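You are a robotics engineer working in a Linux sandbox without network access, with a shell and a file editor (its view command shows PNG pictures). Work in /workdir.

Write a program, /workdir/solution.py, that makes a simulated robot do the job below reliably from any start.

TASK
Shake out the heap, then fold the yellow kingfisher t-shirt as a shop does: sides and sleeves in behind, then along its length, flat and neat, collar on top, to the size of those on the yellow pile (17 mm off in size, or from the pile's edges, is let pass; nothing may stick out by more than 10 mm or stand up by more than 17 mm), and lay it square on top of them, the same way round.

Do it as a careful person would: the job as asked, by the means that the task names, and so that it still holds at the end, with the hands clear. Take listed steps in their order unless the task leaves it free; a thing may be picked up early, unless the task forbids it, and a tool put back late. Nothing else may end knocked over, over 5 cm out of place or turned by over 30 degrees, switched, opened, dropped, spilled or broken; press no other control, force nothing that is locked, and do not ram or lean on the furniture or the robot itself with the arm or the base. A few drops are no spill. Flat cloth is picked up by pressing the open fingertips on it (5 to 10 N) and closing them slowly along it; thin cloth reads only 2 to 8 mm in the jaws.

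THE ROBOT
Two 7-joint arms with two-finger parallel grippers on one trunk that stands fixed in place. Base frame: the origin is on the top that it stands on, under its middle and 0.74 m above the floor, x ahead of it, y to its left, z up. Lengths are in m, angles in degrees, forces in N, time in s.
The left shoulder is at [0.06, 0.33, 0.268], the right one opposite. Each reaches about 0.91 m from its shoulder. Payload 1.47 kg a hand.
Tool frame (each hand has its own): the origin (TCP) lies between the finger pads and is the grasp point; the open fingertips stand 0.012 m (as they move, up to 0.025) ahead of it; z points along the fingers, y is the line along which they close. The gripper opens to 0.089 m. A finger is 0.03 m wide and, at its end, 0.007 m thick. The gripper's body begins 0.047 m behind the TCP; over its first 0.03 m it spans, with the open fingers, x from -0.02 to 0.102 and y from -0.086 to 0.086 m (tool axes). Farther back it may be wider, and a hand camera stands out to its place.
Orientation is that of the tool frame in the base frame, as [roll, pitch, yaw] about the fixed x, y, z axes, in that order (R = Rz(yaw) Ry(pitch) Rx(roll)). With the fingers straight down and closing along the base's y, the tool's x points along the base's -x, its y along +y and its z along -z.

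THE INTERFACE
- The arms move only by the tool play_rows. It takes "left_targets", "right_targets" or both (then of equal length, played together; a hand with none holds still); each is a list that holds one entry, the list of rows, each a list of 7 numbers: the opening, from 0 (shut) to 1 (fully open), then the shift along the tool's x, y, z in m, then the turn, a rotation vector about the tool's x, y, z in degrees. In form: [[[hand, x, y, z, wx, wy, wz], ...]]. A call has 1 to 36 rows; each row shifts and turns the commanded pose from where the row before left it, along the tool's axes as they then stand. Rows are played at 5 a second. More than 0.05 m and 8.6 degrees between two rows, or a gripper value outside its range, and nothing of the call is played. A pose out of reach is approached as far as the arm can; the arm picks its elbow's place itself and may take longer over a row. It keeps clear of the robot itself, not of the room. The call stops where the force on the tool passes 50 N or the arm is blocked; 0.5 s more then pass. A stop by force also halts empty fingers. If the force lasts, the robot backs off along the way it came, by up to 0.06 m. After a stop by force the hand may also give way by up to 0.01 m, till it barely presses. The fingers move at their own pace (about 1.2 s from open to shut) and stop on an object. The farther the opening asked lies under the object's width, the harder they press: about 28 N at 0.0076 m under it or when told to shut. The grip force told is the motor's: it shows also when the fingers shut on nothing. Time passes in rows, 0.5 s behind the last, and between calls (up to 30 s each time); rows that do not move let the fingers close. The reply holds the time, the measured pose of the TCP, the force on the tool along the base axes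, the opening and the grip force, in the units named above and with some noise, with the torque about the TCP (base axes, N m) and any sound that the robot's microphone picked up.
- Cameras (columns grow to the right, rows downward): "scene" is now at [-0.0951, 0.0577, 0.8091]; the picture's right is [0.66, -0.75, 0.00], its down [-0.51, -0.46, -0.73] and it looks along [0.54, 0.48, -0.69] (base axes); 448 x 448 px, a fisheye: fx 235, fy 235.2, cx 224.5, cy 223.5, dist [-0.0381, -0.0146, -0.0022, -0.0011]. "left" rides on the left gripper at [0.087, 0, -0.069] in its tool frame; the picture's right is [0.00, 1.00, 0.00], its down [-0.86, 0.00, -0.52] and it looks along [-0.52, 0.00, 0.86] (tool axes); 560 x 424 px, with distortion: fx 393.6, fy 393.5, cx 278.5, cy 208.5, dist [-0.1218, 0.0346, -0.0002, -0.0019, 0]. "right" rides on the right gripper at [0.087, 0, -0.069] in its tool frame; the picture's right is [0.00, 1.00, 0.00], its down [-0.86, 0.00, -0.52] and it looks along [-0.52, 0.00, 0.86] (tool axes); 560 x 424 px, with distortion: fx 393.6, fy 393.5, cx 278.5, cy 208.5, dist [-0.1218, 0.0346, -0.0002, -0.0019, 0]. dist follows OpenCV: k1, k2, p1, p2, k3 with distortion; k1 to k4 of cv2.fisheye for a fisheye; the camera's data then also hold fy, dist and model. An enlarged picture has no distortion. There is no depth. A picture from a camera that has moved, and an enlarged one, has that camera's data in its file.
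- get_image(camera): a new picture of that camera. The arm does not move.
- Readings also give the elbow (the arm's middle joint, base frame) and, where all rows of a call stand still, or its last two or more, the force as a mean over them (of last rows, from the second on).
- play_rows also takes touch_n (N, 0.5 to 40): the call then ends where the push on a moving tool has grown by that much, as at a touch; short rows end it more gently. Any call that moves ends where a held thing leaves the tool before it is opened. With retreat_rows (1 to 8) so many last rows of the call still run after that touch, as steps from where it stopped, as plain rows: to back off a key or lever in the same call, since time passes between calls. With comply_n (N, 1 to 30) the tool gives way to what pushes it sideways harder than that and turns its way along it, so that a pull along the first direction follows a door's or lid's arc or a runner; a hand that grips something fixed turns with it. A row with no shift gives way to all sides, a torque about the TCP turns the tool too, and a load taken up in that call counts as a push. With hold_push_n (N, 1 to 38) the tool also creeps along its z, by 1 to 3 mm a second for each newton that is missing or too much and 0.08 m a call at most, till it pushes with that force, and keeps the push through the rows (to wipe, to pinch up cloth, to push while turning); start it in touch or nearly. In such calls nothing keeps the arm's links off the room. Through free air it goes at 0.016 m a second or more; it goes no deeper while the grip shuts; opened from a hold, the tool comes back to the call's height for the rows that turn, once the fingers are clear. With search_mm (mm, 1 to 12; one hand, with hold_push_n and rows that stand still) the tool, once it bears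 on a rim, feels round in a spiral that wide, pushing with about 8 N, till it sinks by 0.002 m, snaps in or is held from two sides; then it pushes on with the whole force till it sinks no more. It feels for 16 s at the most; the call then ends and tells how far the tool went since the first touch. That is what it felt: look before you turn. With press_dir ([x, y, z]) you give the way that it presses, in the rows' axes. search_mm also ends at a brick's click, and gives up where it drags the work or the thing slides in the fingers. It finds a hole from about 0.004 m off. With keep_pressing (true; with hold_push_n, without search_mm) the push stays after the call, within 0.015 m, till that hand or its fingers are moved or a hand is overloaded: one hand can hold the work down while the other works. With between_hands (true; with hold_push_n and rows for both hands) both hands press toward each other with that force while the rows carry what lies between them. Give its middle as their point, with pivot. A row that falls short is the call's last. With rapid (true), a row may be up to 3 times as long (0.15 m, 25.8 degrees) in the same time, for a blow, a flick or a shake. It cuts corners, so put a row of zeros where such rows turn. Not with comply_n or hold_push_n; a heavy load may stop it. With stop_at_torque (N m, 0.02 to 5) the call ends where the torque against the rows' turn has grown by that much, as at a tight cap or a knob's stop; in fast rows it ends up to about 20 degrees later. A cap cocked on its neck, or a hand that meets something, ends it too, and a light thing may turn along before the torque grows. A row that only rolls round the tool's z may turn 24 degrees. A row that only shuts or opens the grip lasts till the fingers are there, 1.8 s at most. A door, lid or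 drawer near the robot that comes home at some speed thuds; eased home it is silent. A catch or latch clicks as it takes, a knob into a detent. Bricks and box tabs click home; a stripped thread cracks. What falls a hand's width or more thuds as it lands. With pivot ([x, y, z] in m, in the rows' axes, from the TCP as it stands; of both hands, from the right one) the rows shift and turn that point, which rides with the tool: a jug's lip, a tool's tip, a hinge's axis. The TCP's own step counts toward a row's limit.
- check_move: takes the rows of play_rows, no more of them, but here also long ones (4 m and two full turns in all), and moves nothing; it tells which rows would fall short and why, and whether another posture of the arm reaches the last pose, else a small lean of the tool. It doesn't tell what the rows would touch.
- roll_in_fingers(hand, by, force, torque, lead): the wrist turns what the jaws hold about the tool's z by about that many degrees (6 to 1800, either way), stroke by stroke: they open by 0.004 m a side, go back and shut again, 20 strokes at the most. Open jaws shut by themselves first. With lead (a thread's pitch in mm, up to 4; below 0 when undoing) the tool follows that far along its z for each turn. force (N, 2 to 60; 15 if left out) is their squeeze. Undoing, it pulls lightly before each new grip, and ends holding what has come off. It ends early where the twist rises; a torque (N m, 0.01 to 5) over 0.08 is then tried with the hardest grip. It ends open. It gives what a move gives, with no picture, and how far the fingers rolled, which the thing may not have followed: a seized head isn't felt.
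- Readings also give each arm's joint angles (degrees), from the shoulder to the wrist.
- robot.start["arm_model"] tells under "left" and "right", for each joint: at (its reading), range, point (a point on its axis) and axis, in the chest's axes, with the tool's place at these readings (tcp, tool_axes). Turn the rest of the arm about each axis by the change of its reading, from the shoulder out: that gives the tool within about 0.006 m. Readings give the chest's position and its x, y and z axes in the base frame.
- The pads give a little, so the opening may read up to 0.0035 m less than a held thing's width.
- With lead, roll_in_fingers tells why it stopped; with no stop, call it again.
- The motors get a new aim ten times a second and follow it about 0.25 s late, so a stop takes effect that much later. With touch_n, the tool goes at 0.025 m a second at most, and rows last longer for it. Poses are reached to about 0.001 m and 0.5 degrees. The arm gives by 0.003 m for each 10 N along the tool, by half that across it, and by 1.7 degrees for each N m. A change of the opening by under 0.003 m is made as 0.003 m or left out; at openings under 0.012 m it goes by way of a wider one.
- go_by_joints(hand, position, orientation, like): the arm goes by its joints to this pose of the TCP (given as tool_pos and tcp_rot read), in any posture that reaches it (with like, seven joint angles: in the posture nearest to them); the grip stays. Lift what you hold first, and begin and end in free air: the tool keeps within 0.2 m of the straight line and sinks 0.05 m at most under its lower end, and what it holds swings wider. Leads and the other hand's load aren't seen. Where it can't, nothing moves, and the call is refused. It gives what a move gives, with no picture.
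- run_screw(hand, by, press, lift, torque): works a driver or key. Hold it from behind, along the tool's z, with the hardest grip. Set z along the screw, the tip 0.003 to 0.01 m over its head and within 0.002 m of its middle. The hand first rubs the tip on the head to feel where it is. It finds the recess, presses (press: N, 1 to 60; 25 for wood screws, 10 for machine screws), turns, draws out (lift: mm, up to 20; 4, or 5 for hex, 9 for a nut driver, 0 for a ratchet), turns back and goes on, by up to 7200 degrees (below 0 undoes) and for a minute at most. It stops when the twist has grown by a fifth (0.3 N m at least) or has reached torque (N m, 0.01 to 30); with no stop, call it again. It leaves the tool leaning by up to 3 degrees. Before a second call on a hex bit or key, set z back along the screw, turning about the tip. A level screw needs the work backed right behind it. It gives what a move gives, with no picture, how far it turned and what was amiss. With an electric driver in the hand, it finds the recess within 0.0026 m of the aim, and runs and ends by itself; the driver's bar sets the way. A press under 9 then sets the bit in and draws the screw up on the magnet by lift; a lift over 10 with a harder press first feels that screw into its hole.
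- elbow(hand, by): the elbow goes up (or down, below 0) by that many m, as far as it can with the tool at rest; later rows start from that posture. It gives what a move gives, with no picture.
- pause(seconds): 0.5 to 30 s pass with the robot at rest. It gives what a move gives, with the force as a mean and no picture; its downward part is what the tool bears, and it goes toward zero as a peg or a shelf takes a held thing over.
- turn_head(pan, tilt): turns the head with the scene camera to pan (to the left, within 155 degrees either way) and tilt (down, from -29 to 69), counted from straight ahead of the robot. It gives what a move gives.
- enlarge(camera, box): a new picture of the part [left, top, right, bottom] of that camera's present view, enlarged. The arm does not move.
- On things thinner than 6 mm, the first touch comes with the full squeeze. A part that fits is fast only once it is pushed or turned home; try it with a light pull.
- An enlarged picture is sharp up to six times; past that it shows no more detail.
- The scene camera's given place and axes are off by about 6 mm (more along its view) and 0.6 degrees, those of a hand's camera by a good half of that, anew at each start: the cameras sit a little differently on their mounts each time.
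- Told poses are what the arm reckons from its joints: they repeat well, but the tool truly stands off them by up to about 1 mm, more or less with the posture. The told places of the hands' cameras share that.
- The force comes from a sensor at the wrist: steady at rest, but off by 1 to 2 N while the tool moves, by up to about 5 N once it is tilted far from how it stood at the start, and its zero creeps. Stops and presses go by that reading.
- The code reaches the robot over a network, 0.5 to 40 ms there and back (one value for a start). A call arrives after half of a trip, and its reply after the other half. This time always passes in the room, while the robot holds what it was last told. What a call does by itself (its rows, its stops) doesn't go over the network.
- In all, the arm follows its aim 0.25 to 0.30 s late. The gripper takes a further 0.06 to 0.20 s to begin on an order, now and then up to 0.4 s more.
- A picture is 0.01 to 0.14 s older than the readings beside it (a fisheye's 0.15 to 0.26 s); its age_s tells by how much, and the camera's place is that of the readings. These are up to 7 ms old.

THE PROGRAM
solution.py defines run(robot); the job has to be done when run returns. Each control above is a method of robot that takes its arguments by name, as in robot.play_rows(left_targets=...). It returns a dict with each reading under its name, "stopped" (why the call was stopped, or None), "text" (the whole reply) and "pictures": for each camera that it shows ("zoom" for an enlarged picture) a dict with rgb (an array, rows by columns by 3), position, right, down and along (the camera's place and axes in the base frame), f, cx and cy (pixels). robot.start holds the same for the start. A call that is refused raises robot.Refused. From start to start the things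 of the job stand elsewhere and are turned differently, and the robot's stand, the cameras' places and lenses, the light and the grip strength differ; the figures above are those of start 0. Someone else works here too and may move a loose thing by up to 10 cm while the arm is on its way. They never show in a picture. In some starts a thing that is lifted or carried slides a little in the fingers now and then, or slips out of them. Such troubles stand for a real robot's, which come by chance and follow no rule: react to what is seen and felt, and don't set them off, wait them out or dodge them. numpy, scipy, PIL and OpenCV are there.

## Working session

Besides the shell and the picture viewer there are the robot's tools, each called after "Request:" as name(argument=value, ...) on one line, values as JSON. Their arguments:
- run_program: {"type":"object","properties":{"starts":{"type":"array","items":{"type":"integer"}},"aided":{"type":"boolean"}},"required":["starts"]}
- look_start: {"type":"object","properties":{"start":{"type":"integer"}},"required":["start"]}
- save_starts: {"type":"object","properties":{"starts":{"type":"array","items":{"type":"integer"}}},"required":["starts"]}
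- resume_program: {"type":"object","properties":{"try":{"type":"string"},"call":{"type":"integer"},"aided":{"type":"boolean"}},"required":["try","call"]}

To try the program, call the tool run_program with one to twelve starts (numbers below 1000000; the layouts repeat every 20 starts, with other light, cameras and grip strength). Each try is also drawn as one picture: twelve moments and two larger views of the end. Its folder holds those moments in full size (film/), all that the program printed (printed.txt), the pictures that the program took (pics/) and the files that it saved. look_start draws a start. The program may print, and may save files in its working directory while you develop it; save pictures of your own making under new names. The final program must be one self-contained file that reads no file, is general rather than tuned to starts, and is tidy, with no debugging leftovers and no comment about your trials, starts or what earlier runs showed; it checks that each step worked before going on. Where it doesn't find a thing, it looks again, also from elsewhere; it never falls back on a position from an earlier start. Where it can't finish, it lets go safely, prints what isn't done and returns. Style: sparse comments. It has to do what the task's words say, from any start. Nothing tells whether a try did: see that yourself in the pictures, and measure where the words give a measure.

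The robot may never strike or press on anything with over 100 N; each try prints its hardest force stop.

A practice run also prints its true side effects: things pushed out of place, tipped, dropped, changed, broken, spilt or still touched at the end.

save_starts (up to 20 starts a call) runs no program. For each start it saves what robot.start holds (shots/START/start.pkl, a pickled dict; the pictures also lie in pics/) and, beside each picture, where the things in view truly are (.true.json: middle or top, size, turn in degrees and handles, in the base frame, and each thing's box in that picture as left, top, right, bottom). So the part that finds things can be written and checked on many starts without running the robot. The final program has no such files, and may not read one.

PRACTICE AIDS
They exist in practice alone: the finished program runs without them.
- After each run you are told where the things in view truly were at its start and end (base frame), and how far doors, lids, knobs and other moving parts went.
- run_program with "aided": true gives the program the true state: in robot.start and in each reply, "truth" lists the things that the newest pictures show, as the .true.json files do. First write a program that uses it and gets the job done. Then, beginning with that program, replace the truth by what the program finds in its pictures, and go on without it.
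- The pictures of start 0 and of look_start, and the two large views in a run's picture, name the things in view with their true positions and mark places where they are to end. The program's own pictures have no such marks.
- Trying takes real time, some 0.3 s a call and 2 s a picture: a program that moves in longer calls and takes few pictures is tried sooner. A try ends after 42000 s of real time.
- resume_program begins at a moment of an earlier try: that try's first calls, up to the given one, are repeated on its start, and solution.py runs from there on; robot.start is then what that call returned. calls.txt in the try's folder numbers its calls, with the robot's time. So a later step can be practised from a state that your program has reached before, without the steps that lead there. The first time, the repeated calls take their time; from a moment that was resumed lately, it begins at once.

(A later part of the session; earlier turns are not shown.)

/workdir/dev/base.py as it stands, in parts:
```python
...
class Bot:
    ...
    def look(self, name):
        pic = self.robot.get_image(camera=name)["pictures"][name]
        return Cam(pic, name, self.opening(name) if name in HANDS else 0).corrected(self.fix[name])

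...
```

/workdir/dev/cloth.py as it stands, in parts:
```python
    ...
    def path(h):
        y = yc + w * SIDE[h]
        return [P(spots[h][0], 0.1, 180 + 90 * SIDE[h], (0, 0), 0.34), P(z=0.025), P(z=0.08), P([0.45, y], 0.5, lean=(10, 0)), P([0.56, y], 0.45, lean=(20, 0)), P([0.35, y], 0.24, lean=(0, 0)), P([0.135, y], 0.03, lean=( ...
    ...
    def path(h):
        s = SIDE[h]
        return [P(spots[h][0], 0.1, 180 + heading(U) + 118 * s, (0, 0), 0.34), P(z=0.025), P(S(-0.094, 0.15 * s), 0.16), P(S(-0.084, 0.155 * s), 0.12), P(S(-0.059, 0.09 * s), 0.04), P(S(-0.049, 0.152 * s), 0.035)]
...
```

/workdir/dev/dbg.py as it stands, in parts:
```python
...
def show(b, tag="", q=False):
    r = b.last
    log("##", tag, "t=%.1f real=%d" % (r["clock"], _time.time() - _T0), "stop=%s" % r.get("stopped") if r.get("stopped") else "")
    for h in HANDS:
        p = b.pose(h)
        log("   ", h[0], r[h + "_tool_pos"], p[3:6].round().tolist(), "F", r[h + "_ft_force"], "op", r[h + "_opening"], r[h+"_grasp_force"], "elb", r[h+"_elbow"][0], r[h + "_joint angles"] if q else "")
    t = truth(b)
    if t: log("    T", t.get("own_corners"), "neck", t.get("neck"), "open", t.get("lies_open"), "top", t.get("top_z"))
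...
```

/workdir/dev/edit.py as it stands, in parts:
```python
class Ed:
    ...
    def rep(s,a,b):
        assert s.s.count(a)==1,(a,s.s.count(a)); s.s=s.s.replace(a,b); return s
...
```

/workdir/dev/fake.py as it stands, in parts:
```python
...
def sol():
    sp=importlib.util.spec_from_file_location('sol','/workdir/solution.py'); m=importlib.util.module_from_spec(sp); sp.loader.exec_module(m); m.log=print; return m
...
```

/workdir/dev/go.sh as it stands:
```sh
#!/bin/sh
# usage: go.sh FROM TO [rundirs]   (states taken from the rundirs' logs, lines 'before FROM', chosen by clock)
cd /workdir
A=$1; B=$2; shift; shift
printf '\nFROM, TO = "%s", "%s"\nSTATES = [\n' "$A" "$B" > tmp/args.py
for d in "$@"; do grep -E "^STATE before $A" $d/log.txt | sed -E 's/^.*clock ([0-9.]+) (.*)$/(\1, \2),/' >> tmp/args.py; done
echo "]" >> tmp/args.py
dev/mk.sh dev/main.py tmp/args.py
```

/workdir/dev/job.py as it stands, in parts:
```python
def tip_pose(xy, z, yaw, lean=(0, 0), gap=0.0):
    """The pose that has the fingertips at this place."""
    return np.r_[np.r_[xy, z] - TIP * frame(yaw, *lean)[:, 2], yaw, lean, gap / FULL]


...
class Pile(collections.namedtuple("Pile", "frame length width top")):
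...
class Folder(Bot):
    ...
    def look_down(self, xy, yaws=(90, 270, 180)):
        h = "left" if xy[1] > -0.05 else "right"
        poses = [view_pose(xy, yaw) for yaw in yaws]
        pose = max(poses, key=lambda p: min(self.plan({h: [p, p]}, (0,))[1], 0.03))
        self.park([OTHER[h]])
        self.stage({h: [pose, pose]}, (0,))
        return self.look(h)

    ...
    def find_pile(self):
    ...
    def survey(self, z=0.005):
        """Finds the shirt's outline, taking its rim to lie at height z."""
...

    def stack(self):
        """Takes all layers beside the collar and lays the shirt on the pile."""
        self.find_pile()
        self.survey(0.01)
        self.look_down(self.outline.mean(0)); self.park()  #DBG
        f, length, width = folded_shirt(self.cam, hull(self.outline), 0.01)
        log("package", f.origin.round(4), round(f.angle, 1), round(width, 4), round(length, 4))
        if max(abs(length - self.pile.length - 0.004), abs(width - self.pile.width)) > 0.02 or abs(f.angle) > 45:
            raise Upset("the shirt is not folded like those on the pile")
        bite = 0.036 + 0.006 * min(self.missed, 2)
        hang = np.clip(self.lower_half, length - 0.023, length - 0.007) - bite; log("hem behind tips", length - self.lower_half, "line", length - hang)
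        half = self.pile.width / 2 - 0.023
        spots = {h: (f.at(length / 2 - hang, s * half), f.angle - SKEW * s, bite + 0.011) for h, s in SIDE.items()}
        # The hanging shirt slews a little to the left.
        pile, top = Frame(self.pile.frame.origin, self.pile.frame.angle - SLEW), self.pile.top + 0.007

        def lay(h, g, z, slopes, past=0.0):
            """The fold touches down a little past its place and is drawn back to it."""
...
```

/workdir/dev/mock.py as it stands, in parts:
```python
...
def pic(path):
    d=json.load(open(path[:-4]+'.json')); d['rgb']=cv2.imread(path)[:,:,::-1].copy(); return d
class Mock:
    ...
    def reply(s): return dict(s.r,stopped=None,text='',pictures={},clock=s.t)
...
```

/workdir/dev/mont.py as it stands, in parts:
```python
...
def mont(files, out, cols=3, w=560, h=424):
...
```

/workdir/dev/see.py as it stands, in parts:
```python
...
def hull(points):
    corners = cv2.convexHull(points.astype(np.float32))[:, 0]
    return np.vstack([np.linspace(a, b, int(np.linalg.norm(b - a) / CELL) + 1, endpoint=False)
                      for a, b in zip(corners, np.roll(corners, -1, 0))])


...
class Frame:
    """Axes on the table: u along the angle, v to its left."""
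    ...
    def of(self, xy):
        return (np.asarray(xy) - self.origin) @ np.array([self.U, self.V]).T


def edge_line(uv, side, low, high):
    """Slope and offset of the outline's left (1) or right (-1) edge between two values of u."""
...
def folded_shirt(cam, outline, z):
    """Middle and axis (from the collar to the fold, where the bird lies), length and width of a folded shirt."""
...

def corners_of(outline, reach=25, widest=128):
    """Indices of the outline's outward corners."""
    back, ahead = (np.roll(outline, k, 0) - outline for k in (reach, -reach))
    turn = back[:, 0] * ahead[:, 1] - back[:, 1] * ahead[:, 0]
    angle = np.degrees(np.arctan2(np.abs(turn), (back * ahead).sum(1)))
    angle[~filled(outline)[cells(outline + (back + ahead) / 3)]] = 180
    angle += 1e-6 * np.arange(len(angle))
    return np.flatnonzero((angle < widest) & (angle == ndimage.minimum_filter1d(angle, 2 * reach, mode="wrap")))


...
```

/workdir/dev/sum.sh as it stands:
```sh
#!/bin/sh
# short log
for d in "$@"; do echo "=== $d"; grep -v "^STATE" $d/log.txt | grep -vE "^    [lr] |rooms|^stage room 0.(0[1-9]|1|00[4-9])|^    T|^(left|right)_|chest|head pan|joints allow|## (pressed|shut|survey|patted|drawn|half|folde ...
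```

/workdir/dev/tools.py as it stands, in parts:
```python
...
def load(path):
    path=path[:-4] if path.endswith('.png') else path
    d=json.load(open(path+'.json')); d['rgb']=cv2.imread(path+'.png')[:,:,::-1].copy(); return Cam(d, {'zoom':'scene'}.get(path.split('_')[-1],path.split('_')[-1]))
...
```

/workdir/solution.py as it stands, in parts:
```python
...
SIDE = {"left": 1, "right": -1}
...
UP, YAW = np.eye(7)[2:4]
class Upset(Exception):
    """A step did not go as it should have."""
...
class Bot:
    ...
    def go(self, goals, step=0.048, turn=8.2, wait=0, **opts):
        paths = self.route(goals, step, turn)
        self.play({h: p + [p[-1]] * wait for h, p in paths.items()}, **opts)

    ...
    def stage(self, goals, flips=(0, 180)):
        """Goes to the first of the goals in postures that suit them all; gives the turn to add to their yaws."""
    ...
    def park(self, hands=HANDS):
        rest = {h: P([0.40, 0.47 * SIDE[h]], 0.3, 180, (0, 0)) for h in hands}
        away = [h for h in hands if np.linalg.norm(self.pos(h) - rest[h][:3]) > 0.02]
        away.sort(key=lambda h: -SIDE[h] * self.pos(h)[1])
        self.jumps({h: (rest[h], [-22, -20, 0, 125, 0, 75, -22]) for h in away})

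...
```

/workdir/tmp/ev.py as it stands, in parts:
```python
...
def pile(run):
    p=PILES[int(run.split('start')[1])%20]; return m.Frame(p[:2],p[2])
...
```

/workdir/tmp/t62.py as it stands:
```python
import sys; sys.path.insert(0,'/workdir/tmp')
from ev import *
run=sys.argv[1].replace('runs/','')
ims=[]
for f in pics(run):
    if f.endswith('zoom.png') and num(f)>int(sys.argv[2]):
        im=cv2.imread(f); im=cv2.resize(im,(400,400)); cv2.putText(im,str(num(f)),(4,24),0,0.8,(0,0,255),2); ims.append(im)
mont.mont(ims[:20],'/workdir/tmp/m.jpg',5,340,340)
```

View /workdir/tmp/m.jpg

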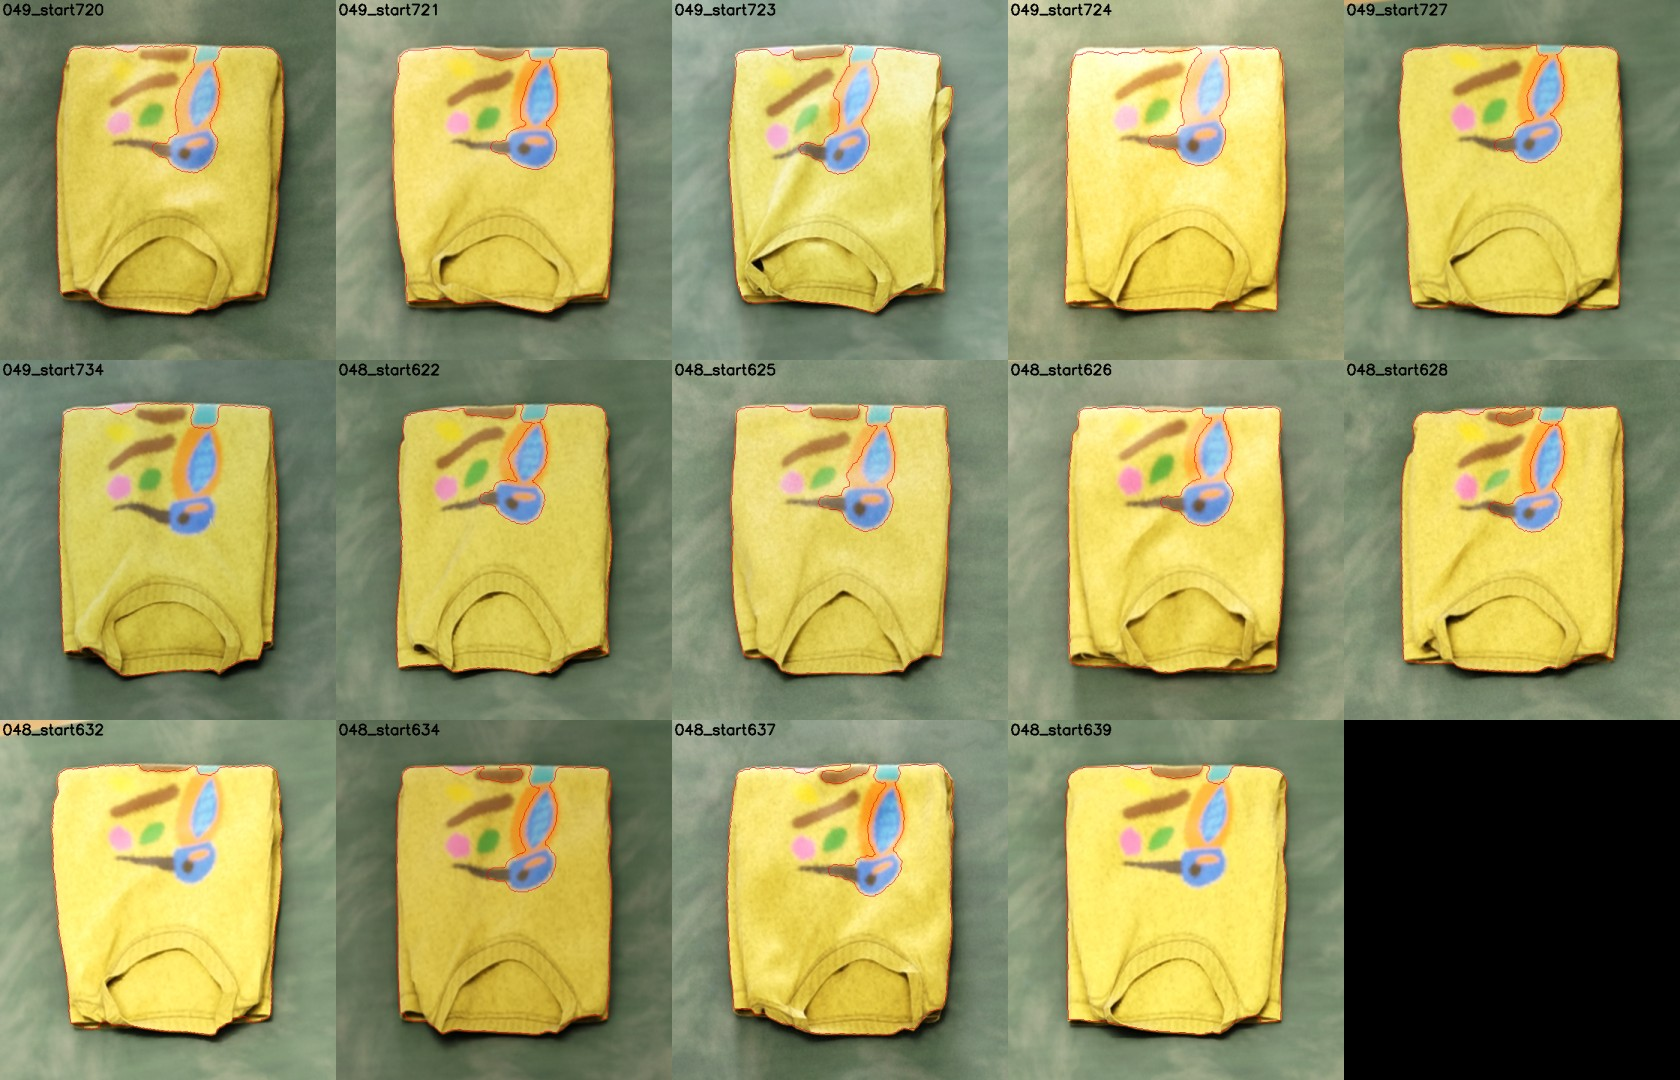

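```bash
cd /workdir && grep -h REPORT runs/048_*/log.txt | sed -E 's/^.*top/top/' | paste - - ; cat dev/edit.py dev/mk.sh; grep -h "^STATE before stack" runs/048_start622/log.txt; grep -h "^pile" runs/048_*/log.txt | head -4
```

```text
top 0.099 centre [14.  1.] 0.067	top 0.082 centre [16. -0.] 0.065
top 0.091 centre [16.  3.] 0.067	top 0.082 centre [18.  2.] 0.065
top 0.09 centre [11. -2.] 0.066	top 0.082 centre [12. -3.] 0.065
top 0.093 centre [16. -2.] 0.066	top 0.082 centre [17. -3.] 0.064
top 0.102 centre [17.  8.] 0.067	top 0.083 centre [19.  7.] 0.064
top 0.095 centre [12.  1.] 0.067	top 0.081 centre [13.  0.] 0.064
top 0.094 centre [13.  3.] 0.066	top 0.082 centre [14.  3.] 0.064
top 0.093 centre [19.  1.] 0.066	top 0.084 centre [20.  1.] 0.064
class Ed:
    def __init__(s,p): s.p='/workdir/dev/'+p; s.s=open(s.p).read()
    def rep(s,a,b):
        assert s.s.count(a)==1,(a,s.s.count(a)); s.s=s.s.replace(a,b); return s
    def all(s,a,b):
        assert a in s.s,a; s.s=s.s.replace(a,b); return s
    def cut(s,a,b,new):
        i=s.s.index(a); j=s.s.index(b,i) if b else len(s.s); s.s=s.s[:i]+new+s.s[j:]; return s
    def __enter__(s): return s
    def __exit__(s,t,*a):
        if t is None: open(s.p,'w').write(s.s)
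#!/bin/sh
cd /workdir; cat dev/base.py dev/arm.py dev/stage.py dev/see.py dev/job.py dev/dbg.py "$@" > solution.py; python3 -m py_compile solution.py
STATE before stack clock 326.7 {'fix': {'scene': [0.010154, -0.001586, -0.014154, -0.001689, -0.002088, -0.000908], 'left': [-0.000484, -0.001679, 0.00034, -0.001651, -0.003807, -0.000592], 'right': [0.000563, 0.003885, 0.003981, -0.000176, -0.002419, -0.004019]}, 'pile': [[0.36502, 0.4011], 5.43, 0.22259036944230465, 0.18084057870171716, 0.045], 'under': 0.20972744959778516}
pile [0.365  0.4011] 5.4 [0.2226 0.1808 0.045 ]
pile [0.3656 0.4011] 5.4 [0.2219 0.181  0.045 ]
pile [0.3398 0.4271] 5.0 [0.2217 0.1823 0.042 ]
pile [0.3396 0.427 ] 5.3 [0.2202 0.1804 0.045 ]
```

```bash
cd /workdir && cat > tmp/ed50.py <<'EOF'
import sys; sys.path.insert(0,'/workdir/dev')
from edit import Ed
with Ed('see.py') as e:
    e.rep('''def corners_of(''','''def bulge(uv, side):
    """How far something pokes out of a folded shirt's side, and the place on that side where it does."""
    line = edge_line(uv, side, -0.075, 0.1)
    u, v = uv[(uv[:, 0] > -0.08) & (uv[:, 0] < 0.1)].T
    out = side * (v - np.polyval(line, u))
    at = u[out > out.max() - 0.002].mean()
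    return out.max(), at, np.polyval(line, at)


def corners_of(''')
with Ed('job.py') as e:
    e.rep('''    def stack(self):
        """Takes all layers beside the collar and lays the shirt on the pile."""
        self.find_pile()
        self.survey(0.01)
        self.look_down(self.outline.mean(0)); self.park()  #DBG
        f, length, width = folded_shirt(self.cam, hull(self.outline), 0.01)
        log("package", f.origin.round(4), round(f.angle, 1), round(width, 4), round(length, 4))
        if max(abs(length - self.pile.length - 0.004), abs(width - self.pile.width)) > 0.02 or abs(f.angle) > 45:
            raise Upset("the shirt is not folded like those on the pile")
''','''    def tuck_in(self):
        """Pushes back what pokes out of the folded shirt's sides; gives the shirt's axes and length."""
        for allowed in (0.0045, 0.0045, 0.0045, 0.009):
            outline = self.survey(0.01)
            self.look_down(self.outline.mean(0)); self.park()  #DBG
            f, length, width = folded_shirt(self.cam, hull(outline), 0.01)
            log("package", f.origin.round(4), round(f.angle, 1), round(width, 4), round(length, 4))
            if max(abs(length - self.pile.length - 0.004), abs(width - self.pile.width)) > 0.02 or abs(f.angle) > 45:
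                raise Upset("the shirt is not folded like those on the pile")
            out, u, v, h = max((*bulge(f.of(outline), s), h) for h, s in SIDE.items()); log("bulge", round(out, 4), round(u, 3), round(v, 4), h)
            if out < allowed:
                return f, length
            push = ((out + 0.02, 0.12), (out + 0.02, 0.015), (out + 0.02, 0.004), (0.009, 0.004), (0.001, 0.007), (0.001, 0.007),
                    (0.02, 0.007), (0.02, 0.12))
            poses = np.array([tip_pose(f.at(u, v + SIDE[h] * off), z, f.angle + 180) for off, z in push])
            self.go({h: poses + YAW * self.stage({h: poses})[h]}); show(self, "tucked")
        raise Upset("something sticks out of the folded shirt")

    def stack(self):
        """Takes all layers beside the collar and lays the shirt on the pile."""
        self.find_pile()
        f, length = self.tuck_in()
''')
EOF
python3 tmp/ed50.py && python3 - <<'EOF'
import pickle
fx=pickle.load(open('/workdir/runs/049_start723/fix.pkl','rb'))
st=dict(fix={k:v.round(6).tolist() for k,v in fx.items()},pile=[[0.34,0.417],14.0,0.2215,0.181,0.045],under=0.208)
import os
os.makedirs('/workdir/tmp/s723',exist_ok=True)
open('/workdir/tmp/s723/log.txt','w').write("STATE before stack clock 255.0 %r\n"%st)
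EOF
dev/go.sh stack stack tmp/s723 && tail -4 solution.py | cut -c1-200; sed -n 122,137p runs/049_start723/calls.txt; dev/go.sh stack views tmp/s723; cat dev/mock.py
```

```text
FROM, TO = "stack", "stack"
STATES = [
(255.0, {'fix': {'scene': [0.005921, 0.00107, -0.003422, 0.019265, -0.004377, 0.009335], 'left': [-0.000771, 0.004023, -0.000486, 0.00283, -0.005378, 0.001988], 'right': [0.00079, -0.001469, 0.00914, 
]
122 235.2 s go_by_joints
123 235.2 s get_image
124 235.6 s enlarge
125 238.5 s go_by_joints
126 247.1 s play_rows
127 249.4 s play_rows
128 250.3 s play_rows
129 253.0 s go_by_joints
130 255.8 s go_by_joints
131 255.8 s get_image
132 257.0 s go_by_joints
133 257.1 s get_image
134 259.7 s go_by_joints
135 259.7 s get_image
136 260.0 s enlarge
137 263.9 s go_by_joints
import sys,glob,json,pickle,cv2,numpy as np; sys.path.insert(0,'/workdir/dev')
import fake
from scipy.spatial.transform import Rotation as Rot
def pic(path):
    d=json.load(open(path[:-4]+'.json')); d['rgb']=cv2.imread(path)[:,:,::-1].copy(); return d
class Mock:
    class Refused(Exception): pass
    def __init__(s):
        s.start=pickle.load(open('/workdir/shots/0/start.pkl','rb')); s.r={k:v for k,v in s.start.items() if k!='pictures'}; s.scene=None; s.hand=None; s.rows=0; s.t=0
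    def reply(s): return dict(s.r,stopped=None,text='',pictures={},clock=s.t)
    def settle(s,h,p,o,like):
        m=fake.sol() if not hasattr(s,'arms') else None
        if m: s.arms={k:m.Arm(k,s.start['arm_model'][k],np.array(s.start['chest position'])) for k in m.HANDS}
        return s.arms[h].toward(np.array([like],float),np.array(p),Rot.from_euler('xyz',o,degrees=True).as_matrix()[None],20)[0][0].tolist()
    def turn_head(s,**k): return s.reply()
    def go_by_joints(s,hand,position,orientation,like):
        s.r[hand+'_tool_pos']=list(position); s.r[hand+'_tcp_rot']=list(orientation); s.r[hand+'_joint angles']=s.settle(hand,position,orientation,like); return s.reply()
    def play_rows(s,rapid=False,**k):
        ns=set()
        for h in ('left','right'):
            if h+'_targets' not in k: continue
            rows=k[h+'_targets'][0]; assert 1<=len(rows)<=36; ns.add(len(rows))
            p=np.array(s.r[h+'_tool_pos'],float); R=Rot.from_euler('xyz',s.r[h+'_tcp_rot'],degrees=True)
            for r in rows:
                assert np.linalg.norm(r[1:4])<=0.05*(3 if rapid else 1) and np.linalg.norm(r[4:])<=8.6*(3 if rapid else 1) and 0<=r[0]<=1,r
                p=p+R.apply(r[1:4]); R=R*Rot.from_rotvec(r[4:],degrees=True); assert p[2]>0.012,p
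                if not hasattr(s,'arms'):
                    m=fake.sol(); s.arms={k:m.Arm(k,s.start['arm_model'][k],np.array(s.start['chest position'])) for k in m.HANDS}
                A=s.arms[h]; q,miss=A.toward(np.array([s.r[h+'_joint angles']],float),p,R.as_matrix()[None],4); s.r[h+'_joint angles']=q[0].tolist()
                el=A.balls(q)[0,3,0]; lim=np.minimum(q-A.range[:,0],A.range[:,1]-q)[0]
                if el<-0.118 or miss[0]>0.002 or lim.min()<2: print('   !',h,'t=%.1f'%s.t,p.round(3),'elbow %.3f miss %.3f'%(el,miss[0]),q[0].round())
            s.r[h+'_tool_pos']=p.tolist(); s.r[h+'_tcp_rot']=R.as_euler('xyz',degrees=True).tolist(); s.r[h+'_opening']=max(0.003,r[0]*0.0887)
        assert len(ns)==1; s.t+=0.2*ns.pop()+0.5
        return s.reply()
    def get_image(s,camera):
        return dict(s.reply(),pictures={camera:pic(s.scene if camera=='scene' else s.hand.pop(0) if len(s.hand)>1 else s.hand[0])})
    def enlarge(s,camera,box): return dict(s.reply(),pictures={'zoom':pic(s.scene)})
```

```bash
cd /workdir/tmp && cat > t64.py <<'EOF'
import sys; sys.path.insert(0,'/workdir/dev')
import fake, numpy as np
from mock import *
m=fake.sol(); m.log=print
r=Mock(); r.scene='/workdir/runs/049_start723/pics/161_scene.png'; r.hand=['/workdir/runs/049_start723/pics/157_left.png']
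r.enlarge=lambda camera,box: dict(r.reply(),pictures={'zoom':pic('/workdir/runs/049_start723/pics/162_zoom.png')})
j=m.Folder(r); S=m.STATES[0][1]; j.head=j.look('scene'); j.fix={k:np.array(v) for k,v in S['fix'].items()}
o,a,*rest=S['pile']; j.pile=m.Pile(m.Frame(o,a),*rest)
try: print(j.tuck_in())
except m.Upset as e: print(e)
EOF
python3 t64.py | cut -c1-200 | head -20
```

```text
wood scene 0.064
## survey t=0.0 real=0 
    l [0.4, 0.47, 0.3] [180.0, -0.0, -0.0] F [0.0, 0.0, 0.0] op 0.0887 0.1 elb 0.0389 
    r [0.4, -0.47, 0.3] [180.0, -0.0, -0.0] F [0.0, 0.0, 0.0] op 0.0887 0.1 elb 0.1701 
stage room 0.100 {'left': ([34.0, -20.0, 0.0, 117.0, 17.0, 72.0, -60.0], np.float64(0.0))}
package [ 0.3599 -0.0161] -4.1 0.1818 0.2208
bulge 0.0074 0.068 -0.0866 right
stage room 0.063 {'right': ([28.0, -5.0, 0.0, 137.0, -0.0, 48.0, 33.0], np.float64(0.0))}
## tucked t=2.9 real=0 
    l [0.4, 0.47, 0.3] [180.0, -0.0, -0.0] F [0.0, 0.0, 0.0] op 0.0887 0.1 elb 0.0389 
    r [0.4205421421081835, -0.1273611732037969, 0.145] [176.0, -0.0, -0.0] F [0.0, 0.0, 0.0] op 0.003 0.1 elb 0.1701 
wood scene 0.064
## survey t=2.9 real=1 
    l [0.4, 0.47, 0.3] [180.0, -0.0, -0.0] F [0.0, 0.0, 0.0] op 0.0887 0.1 elb 0.0389 
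    r [0.4, -0.47, 0.3] [180.0, -0.0, -0.0] F [0.0, 0.0, 0.0] op 0.003 0.1 elb 0.1701 
stage room 0.100 {'left': ([34.0, -20.0, 0.0, 117.0, 17.0, 72.0, -60.0], np.float64(0.0))}
package [ 0.3599 -0.0161] -4.1 0.1818 0.2208
bulge 0.0074 0.068 -0.0866 right
stage room 0.063 {'right': ([28.0, -5.0, 0.0, 137.0, -0.0, 48.0, 33.0], np.float64(0.0))}
## tucked t=5.8 real=1 
```

Request:
resume_program(try="049_start723", call=136, aided=true)

```text
start 723: the program ran to its end; ended at 413 s after 125 calls; force stops 0; side effects: none; picture: runs/050_start723/film.png
truly, at the start (base frame, m): yellow kingfisher t-shirt middle [0.281, 0.093, 0.032], its own corners (two of the hem, then the upper outer ends) [[0.285, 0.014, 0.001], [0.276, 0.086, 0.001], [0.379, 0.142, 0.001], [0.204, 0.038, 0.001]], the middle of its top edge [0.303, 0.177, 0.005], 21% lying open; folded yellow t-shirt middle [0.34, 0.417, 0.043], turned 104.0 degrees; folded yellow t-shirt middle [0.33, 0.405, 0.022], turned 102.0 degrees; shirt ware board middle [0.336, 0.411, 0.006], turned 103.0 degrees
truly, at the end (base frame, m): yellow kingfisher t-shirt middle [0.358, -0.033, 0.014], its own corners (two of the hem, then the upper outer ends) [[0.278, -0.05, 0.005], [0.27, -0.035, 0.008], [0.376, -0.074, 0.008], [0.397, -0.078, 0.012]], the middle of its top edge [0.26, 0.005, 0.008], 25% lying open; folded yellow t-shirt middle [0.34, 0.417, 0.043], turned 104.0 degrees; folded yellow t-shirt middle [0.33, 0.405, 0.022], turned 102.0 degrees; shirt ware board middle [0.336, 0.411, 0.006], turned 103.0 degrees
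```

```bash
cd /workdir && dev/sum.sh runs/050_start723 && python3 tmp/t62.py 050_start723 0; ls runs/050_start723/pics | grep png | tr '\n' ' '
```

```text
=== runs/050_start723
pile [0.3393 0.4158] 14.2 [0.2208 0.1809 0.042 ]
package [ 0.3548 -0.0198] -2.8 0.1801 0.2183
bulge 0.0029 0.067 -0.0872 right
hem behind tips 0.010326628289270445 line 0.04632662828927045
## raised t=285.9 
under [(0.693096548274137), (0.0)]
UPSET in stack the fingers did not catch the lower half
## upset t=289.9 
pile [0.339 0.416] 14.4 [0.2207 0.1811 0.042 ]
package [ 0.3509 -0.0198] -0.5 0.1849 0.2254
bulge 0.0034 0.07 -0.0892 right
hem behind tips 0.017420437825536483 line 0.05942043782553649
## raised t=327.3 
under [(0.44765342960288806), (0.0)]
UPSET in stack the fingers did not catch the lower half
## upset t=330.8 
pile [0.3392 0.4157] 14.1 [0.2209 0.181  0.042 ]
package [ 0.3491 -0.023 ] 2.5 0.1863 0.2252
bulge 0.0036 0.01 0.0919 left
hem behind tips 0.01723813639813651 line 0.06523813639813653
## raised t=367.8 
under [(0.42761745766754117), (0.0)]
UPSET in stack the fingers did not catch the lower half
## upset t=371.1 
pile [0.3395 0.4158] 13.7 [0.2194 0.1806 0.043 ]
package [ 0.3498 -0.0265] 2.8 0.1858 0.2182
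bulge 0.0034 0.012 0.0916 left
hem behind tips 0.01018130177689347 line 0.058181301776893485
stage room 0.003 
## raised t=407.7 
under [(0.38708133971291864), (0.0)]
UPSET in stack the fingers did not catch the lower half
## upset t=411.1 
GAVE UP the fingers did not catch the lower half
168_zoom.png 169_scene.png 171_left.png 173_left.png 175_scene.png 176_zoom.png 178_left.png 184_zoom.png 186_left.png 187_right.png 189_left.png 190_right.png 192_left.png 193_right.png 196_scene.png 201_scene.png 202_zoom.png 204_left.png 206_left.png 208_scene.png 209_zoom.png 211_left.png 216_zoom.png 218_left.png 219_right.png 222_left.png 223_right.png 225_left.png 226_right.png 229_scene.png 234_scene.png 235_zoom.png 237_left.png 239_left.png 241_scene.png 242_zoom.png 244_left.png 249_zoom.png 251_left.png 252_right.png 255_left.png 256_right.png 258_left.png 259_right.png 262_scene.png 267_scene.png 268_zoom.png 270_left.png 272_left.png 274_scene.png 275_zoom.png 277_left.png 282_zoom.png 284_left.png 285_right.png 287_left.png 288_right.png 290_left.png 291_right.png 295_scene.png 
```

View /workdir/tmp/m.jpg

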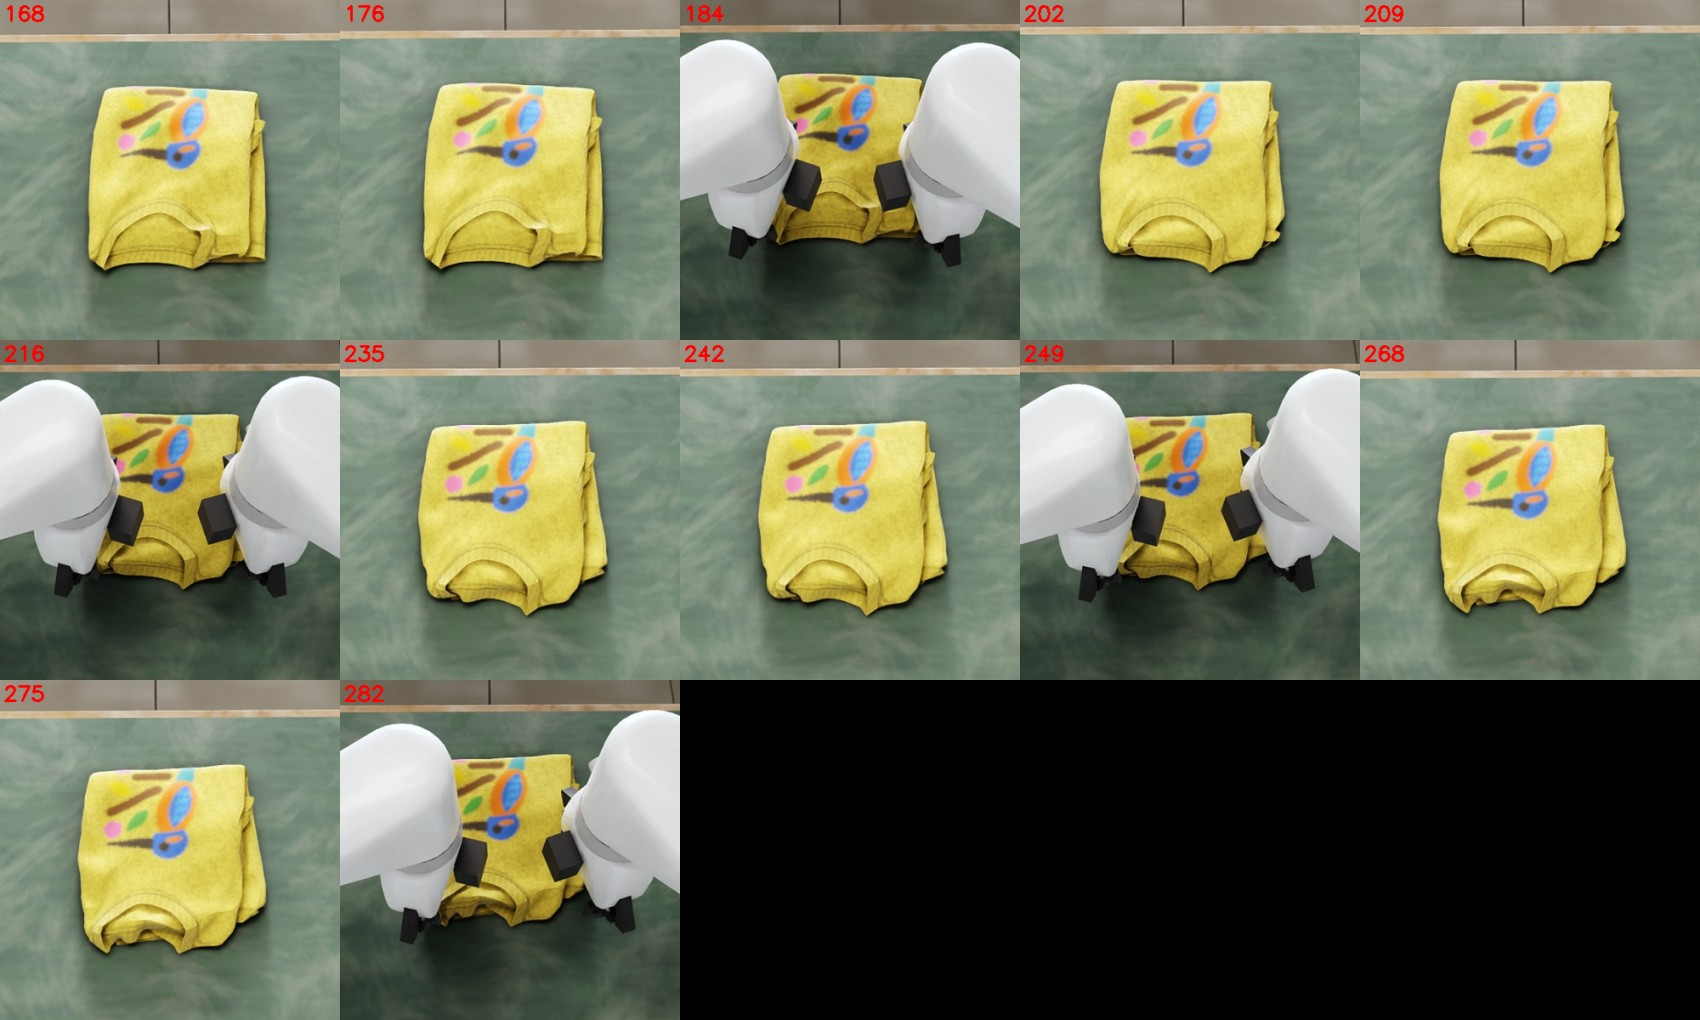

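```bash
cd /workdir && python3 - <<'EOF'
import sys; sys.path.insert(0,'/workdir/dev')
import cv2,mont
ims=[]
for n in ('178_left','186_left','189_left','192_left','187_right','190_right','211_left','218_left','222_left','225_left','244_left','277_left'):
    im=cv2.imread('runs/050_start723/pics/%s.png'%n); cv2.putText(im,n,(4,24),0,0.8,(0,0,255),2); ims.append(im)
mont.mont(ims,'tmp/m.jpg',3,560,424)
EOF
grep -A3 -E "## (pressed|shut|raised|still)" runs/050_start723/log.txt | cut -c1-210 | head -40
```

```text
## pressed t=281.2 real=982 
    l [0.2705, 0.0597, 0.0294] [249.0, 9.0, -4.0] F [-0.4, 1.3, 4.4] op 0.0468 0.2 elb 0.092 
    r [0.2635, -0.0907, 0.0295] [105.0, 10.0, 3.0] F [-0.2, -0.6, 3.3] op 0.048 0.8 elb 0.068 
    T [[0.275, -0.033, 0.01], [0.275, 0.002, 0.006], [0.377, -0.066, 0.008], [0.4, -0.069, 0.014]] neck [0.258, 0.008, 0.004] open 0.26 top 0.038
## shut t=283.6 real=1024 
    l [0.2912, 0.0493, 0.0325] [249.0, 11.0, -4.0] F [-3.4, 1.7, 13.4] op 0.0069 15.9 elb 0.097 [72.1, 1.6, -23.7, 158.7, -28.7, 9.7, 145.5]
    r [0.2852, -0.0829, 0.0319] [105.0, 12.0, 3.0] F [-4.0, -2.4, 17.0] op 0.0063 15.6 elb 0.083 [22.8, -3.0, 22.2, 163.9, -33.9, 8.9, 153.0]
    T [[0.278, -0.029, 0.01], [0.276, 0.004, 0.011], [0.377, -0.065, 0.009], [0.399, -0.069, 0.014]] neck [0.262, 0.013, 0.012] open 0.23 top 0.041
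## raised t=285.9 real=1058 
    l [0.3064, 0.0552, 0.0812] [251.0, 11.0, -11.0] F [-0.2, 0.4, 0.1] op 0.0063 14.0 elb 0.0831 
    r [0.2994, -0.0888, 0.0819] [104.0, 13.0, 9.0] F [-0.1, 0.2, -0.3] op 0.0039 27.9 elb 0.03 
    T [[0.285, -0.042, 0.042], [0.275, -0.009, 0.011], [0.381, -0.067, 0.01], [0.405, -0.069, 0.014]] neck [0.279, 0.01, 0.066] open 0.23 top 0.086
--
## pressed t=323.4 real=1145 
    l [0.2695, 0.0584, 0.0289] [252.0, 10.0, -3.0] F [0.0, 0.0, 1.9] op 0.0528 0.7 elb 0.092 
    r [0.2684, -0.0958, 0.0296] [107.0, 10.0, 3.0] F [0.0, -0.2, 1.5] op 0.0531 0.3 elb 0.068 
    T [[0.276, -0.037, 0.007], [0.274, -0.009, 0.008], [0.378, -0.067, 0.009], [0.4, -0.071, 0.013]] neck [0.254, 0.011, 0.007] open 0.26 top 0.038
## shut t=325.8 real=1188 
    l [0.2928, 0.0481, 0.0324] [251.0, 11.0, -4.0] F [-3.1, 1.1, 12.9] op 0.0072 11.2 elb 0.098 [68.7, 2.0, -19.9, 158.0, -27.7, 10.6, 146.8]
    r [0.2922, -0.0863, 0.0316] [107.0, 11.0, 4.0] F [-4.1, -2.4, 18.3] op 0.0069 14.3 elb 0.0862 [22.6, -2.5, 20.9, 163.7, -31.4, 8.4, 146.8]
    T [[0.276, -0.037, 0.004], [0.273, -0.009, 0.01], [0.376, -0.066, 0.009], [0.397, -0.07, 0.013]] neck [0.267, 0.013, 0.016] open 0.23 top 0.042
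## raised t=327.3 real=1217 
    l [0.3079, 0.0524, 0.0793] [253.0, 12.0, -10.0] F [-0.1, 0.2, -0.1] op 0.006 8.7 elb 0.0789 
    r [0.306, -0.0906, 0.0798] [106.0, 12.0, 10.0] F [0.1, -0.1, -0.4] op 0.0039 28.2 elb 0.036 
    T [[0.285, -0.044, 0.04], [0.275, -0.021, 0.015], [0.383, -0.069, 0.01], [0.405, -0.07, 0.013]] neck [0.288, 0.012, 0.067] open 0.22 top 0.089
--
## pressed t=364.4 real=1306 
    l [0.2662, 0.0519, 0.0294] [255.0, 10.0, -3.0] F [0.0, 0.3, 1.1] op 0.0591 0.6 elb 0.0921 
    r [0.2734, -0.1039, 0.0296] [110.0, 9.0, 4.0] F [-0.1, -0.3, 0.6] op 0.0597 0.4 elb 0.067 
    T [[0.276, -0.045, 0.004], [0.274, -0.022, 0.008], [0.38, -0.069, 0.009], [0.4, -0.072, 0.012]] neck [0.254, 0.008, 0.006] open 0.26 top 0.038
## shut t=366.7 real=1347 
    l [0.2943, 0.0414, 0.0322] [254.0, 12.0, -3.0] F [-2.7, 0.5, 11.2] op 0.0069 15.5 elb 0.1001 [65.0, 3.0, -15.3, 156.2, -29.5, 12.2, 152.7]
    r [0.3011, -0.0926, 0.031] [110.0, 11.0, 4.0] F [-3.8, -1.8, 16.3] op 0.0048 22.5 elb 0.089 [21.2, -2.1, 20.4, 164.2, -26.7, 6.7, 137.3]
    T [[0.276, -0.044, 0.004], [0.272, -0.021, 0.01], [0.378, -0.069, 0.009], [0.398, -0.072, 0.013]] neck [0.27, 0.007, 0.017] open 0.21 top 0.042
## raised t=367.8 real=1369 
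    l [0.3081, 0.0469, 0.0781] [257.0, 12.0, -10.0] F [0.0, 0.2, 0.3] op 0.006 13.7 elb 0.0781 
    r [0.3133, -0.0972, 0.078] [109.0, 11.0, 11.0] F [-0.1, 0.0, -0.5] op 0.0039 28.2 elb 0.0401 
    T [[0.287, -0.051, 0.041], [0.276, -0.028, 0.024], [0.383, -0.071, 0.01], [0.405, -0.072, 0.013]] neck [0.29, 0.009, 0.065] open 0.21 top 0.093
--
## pressed t=404.3 real=1459 
```

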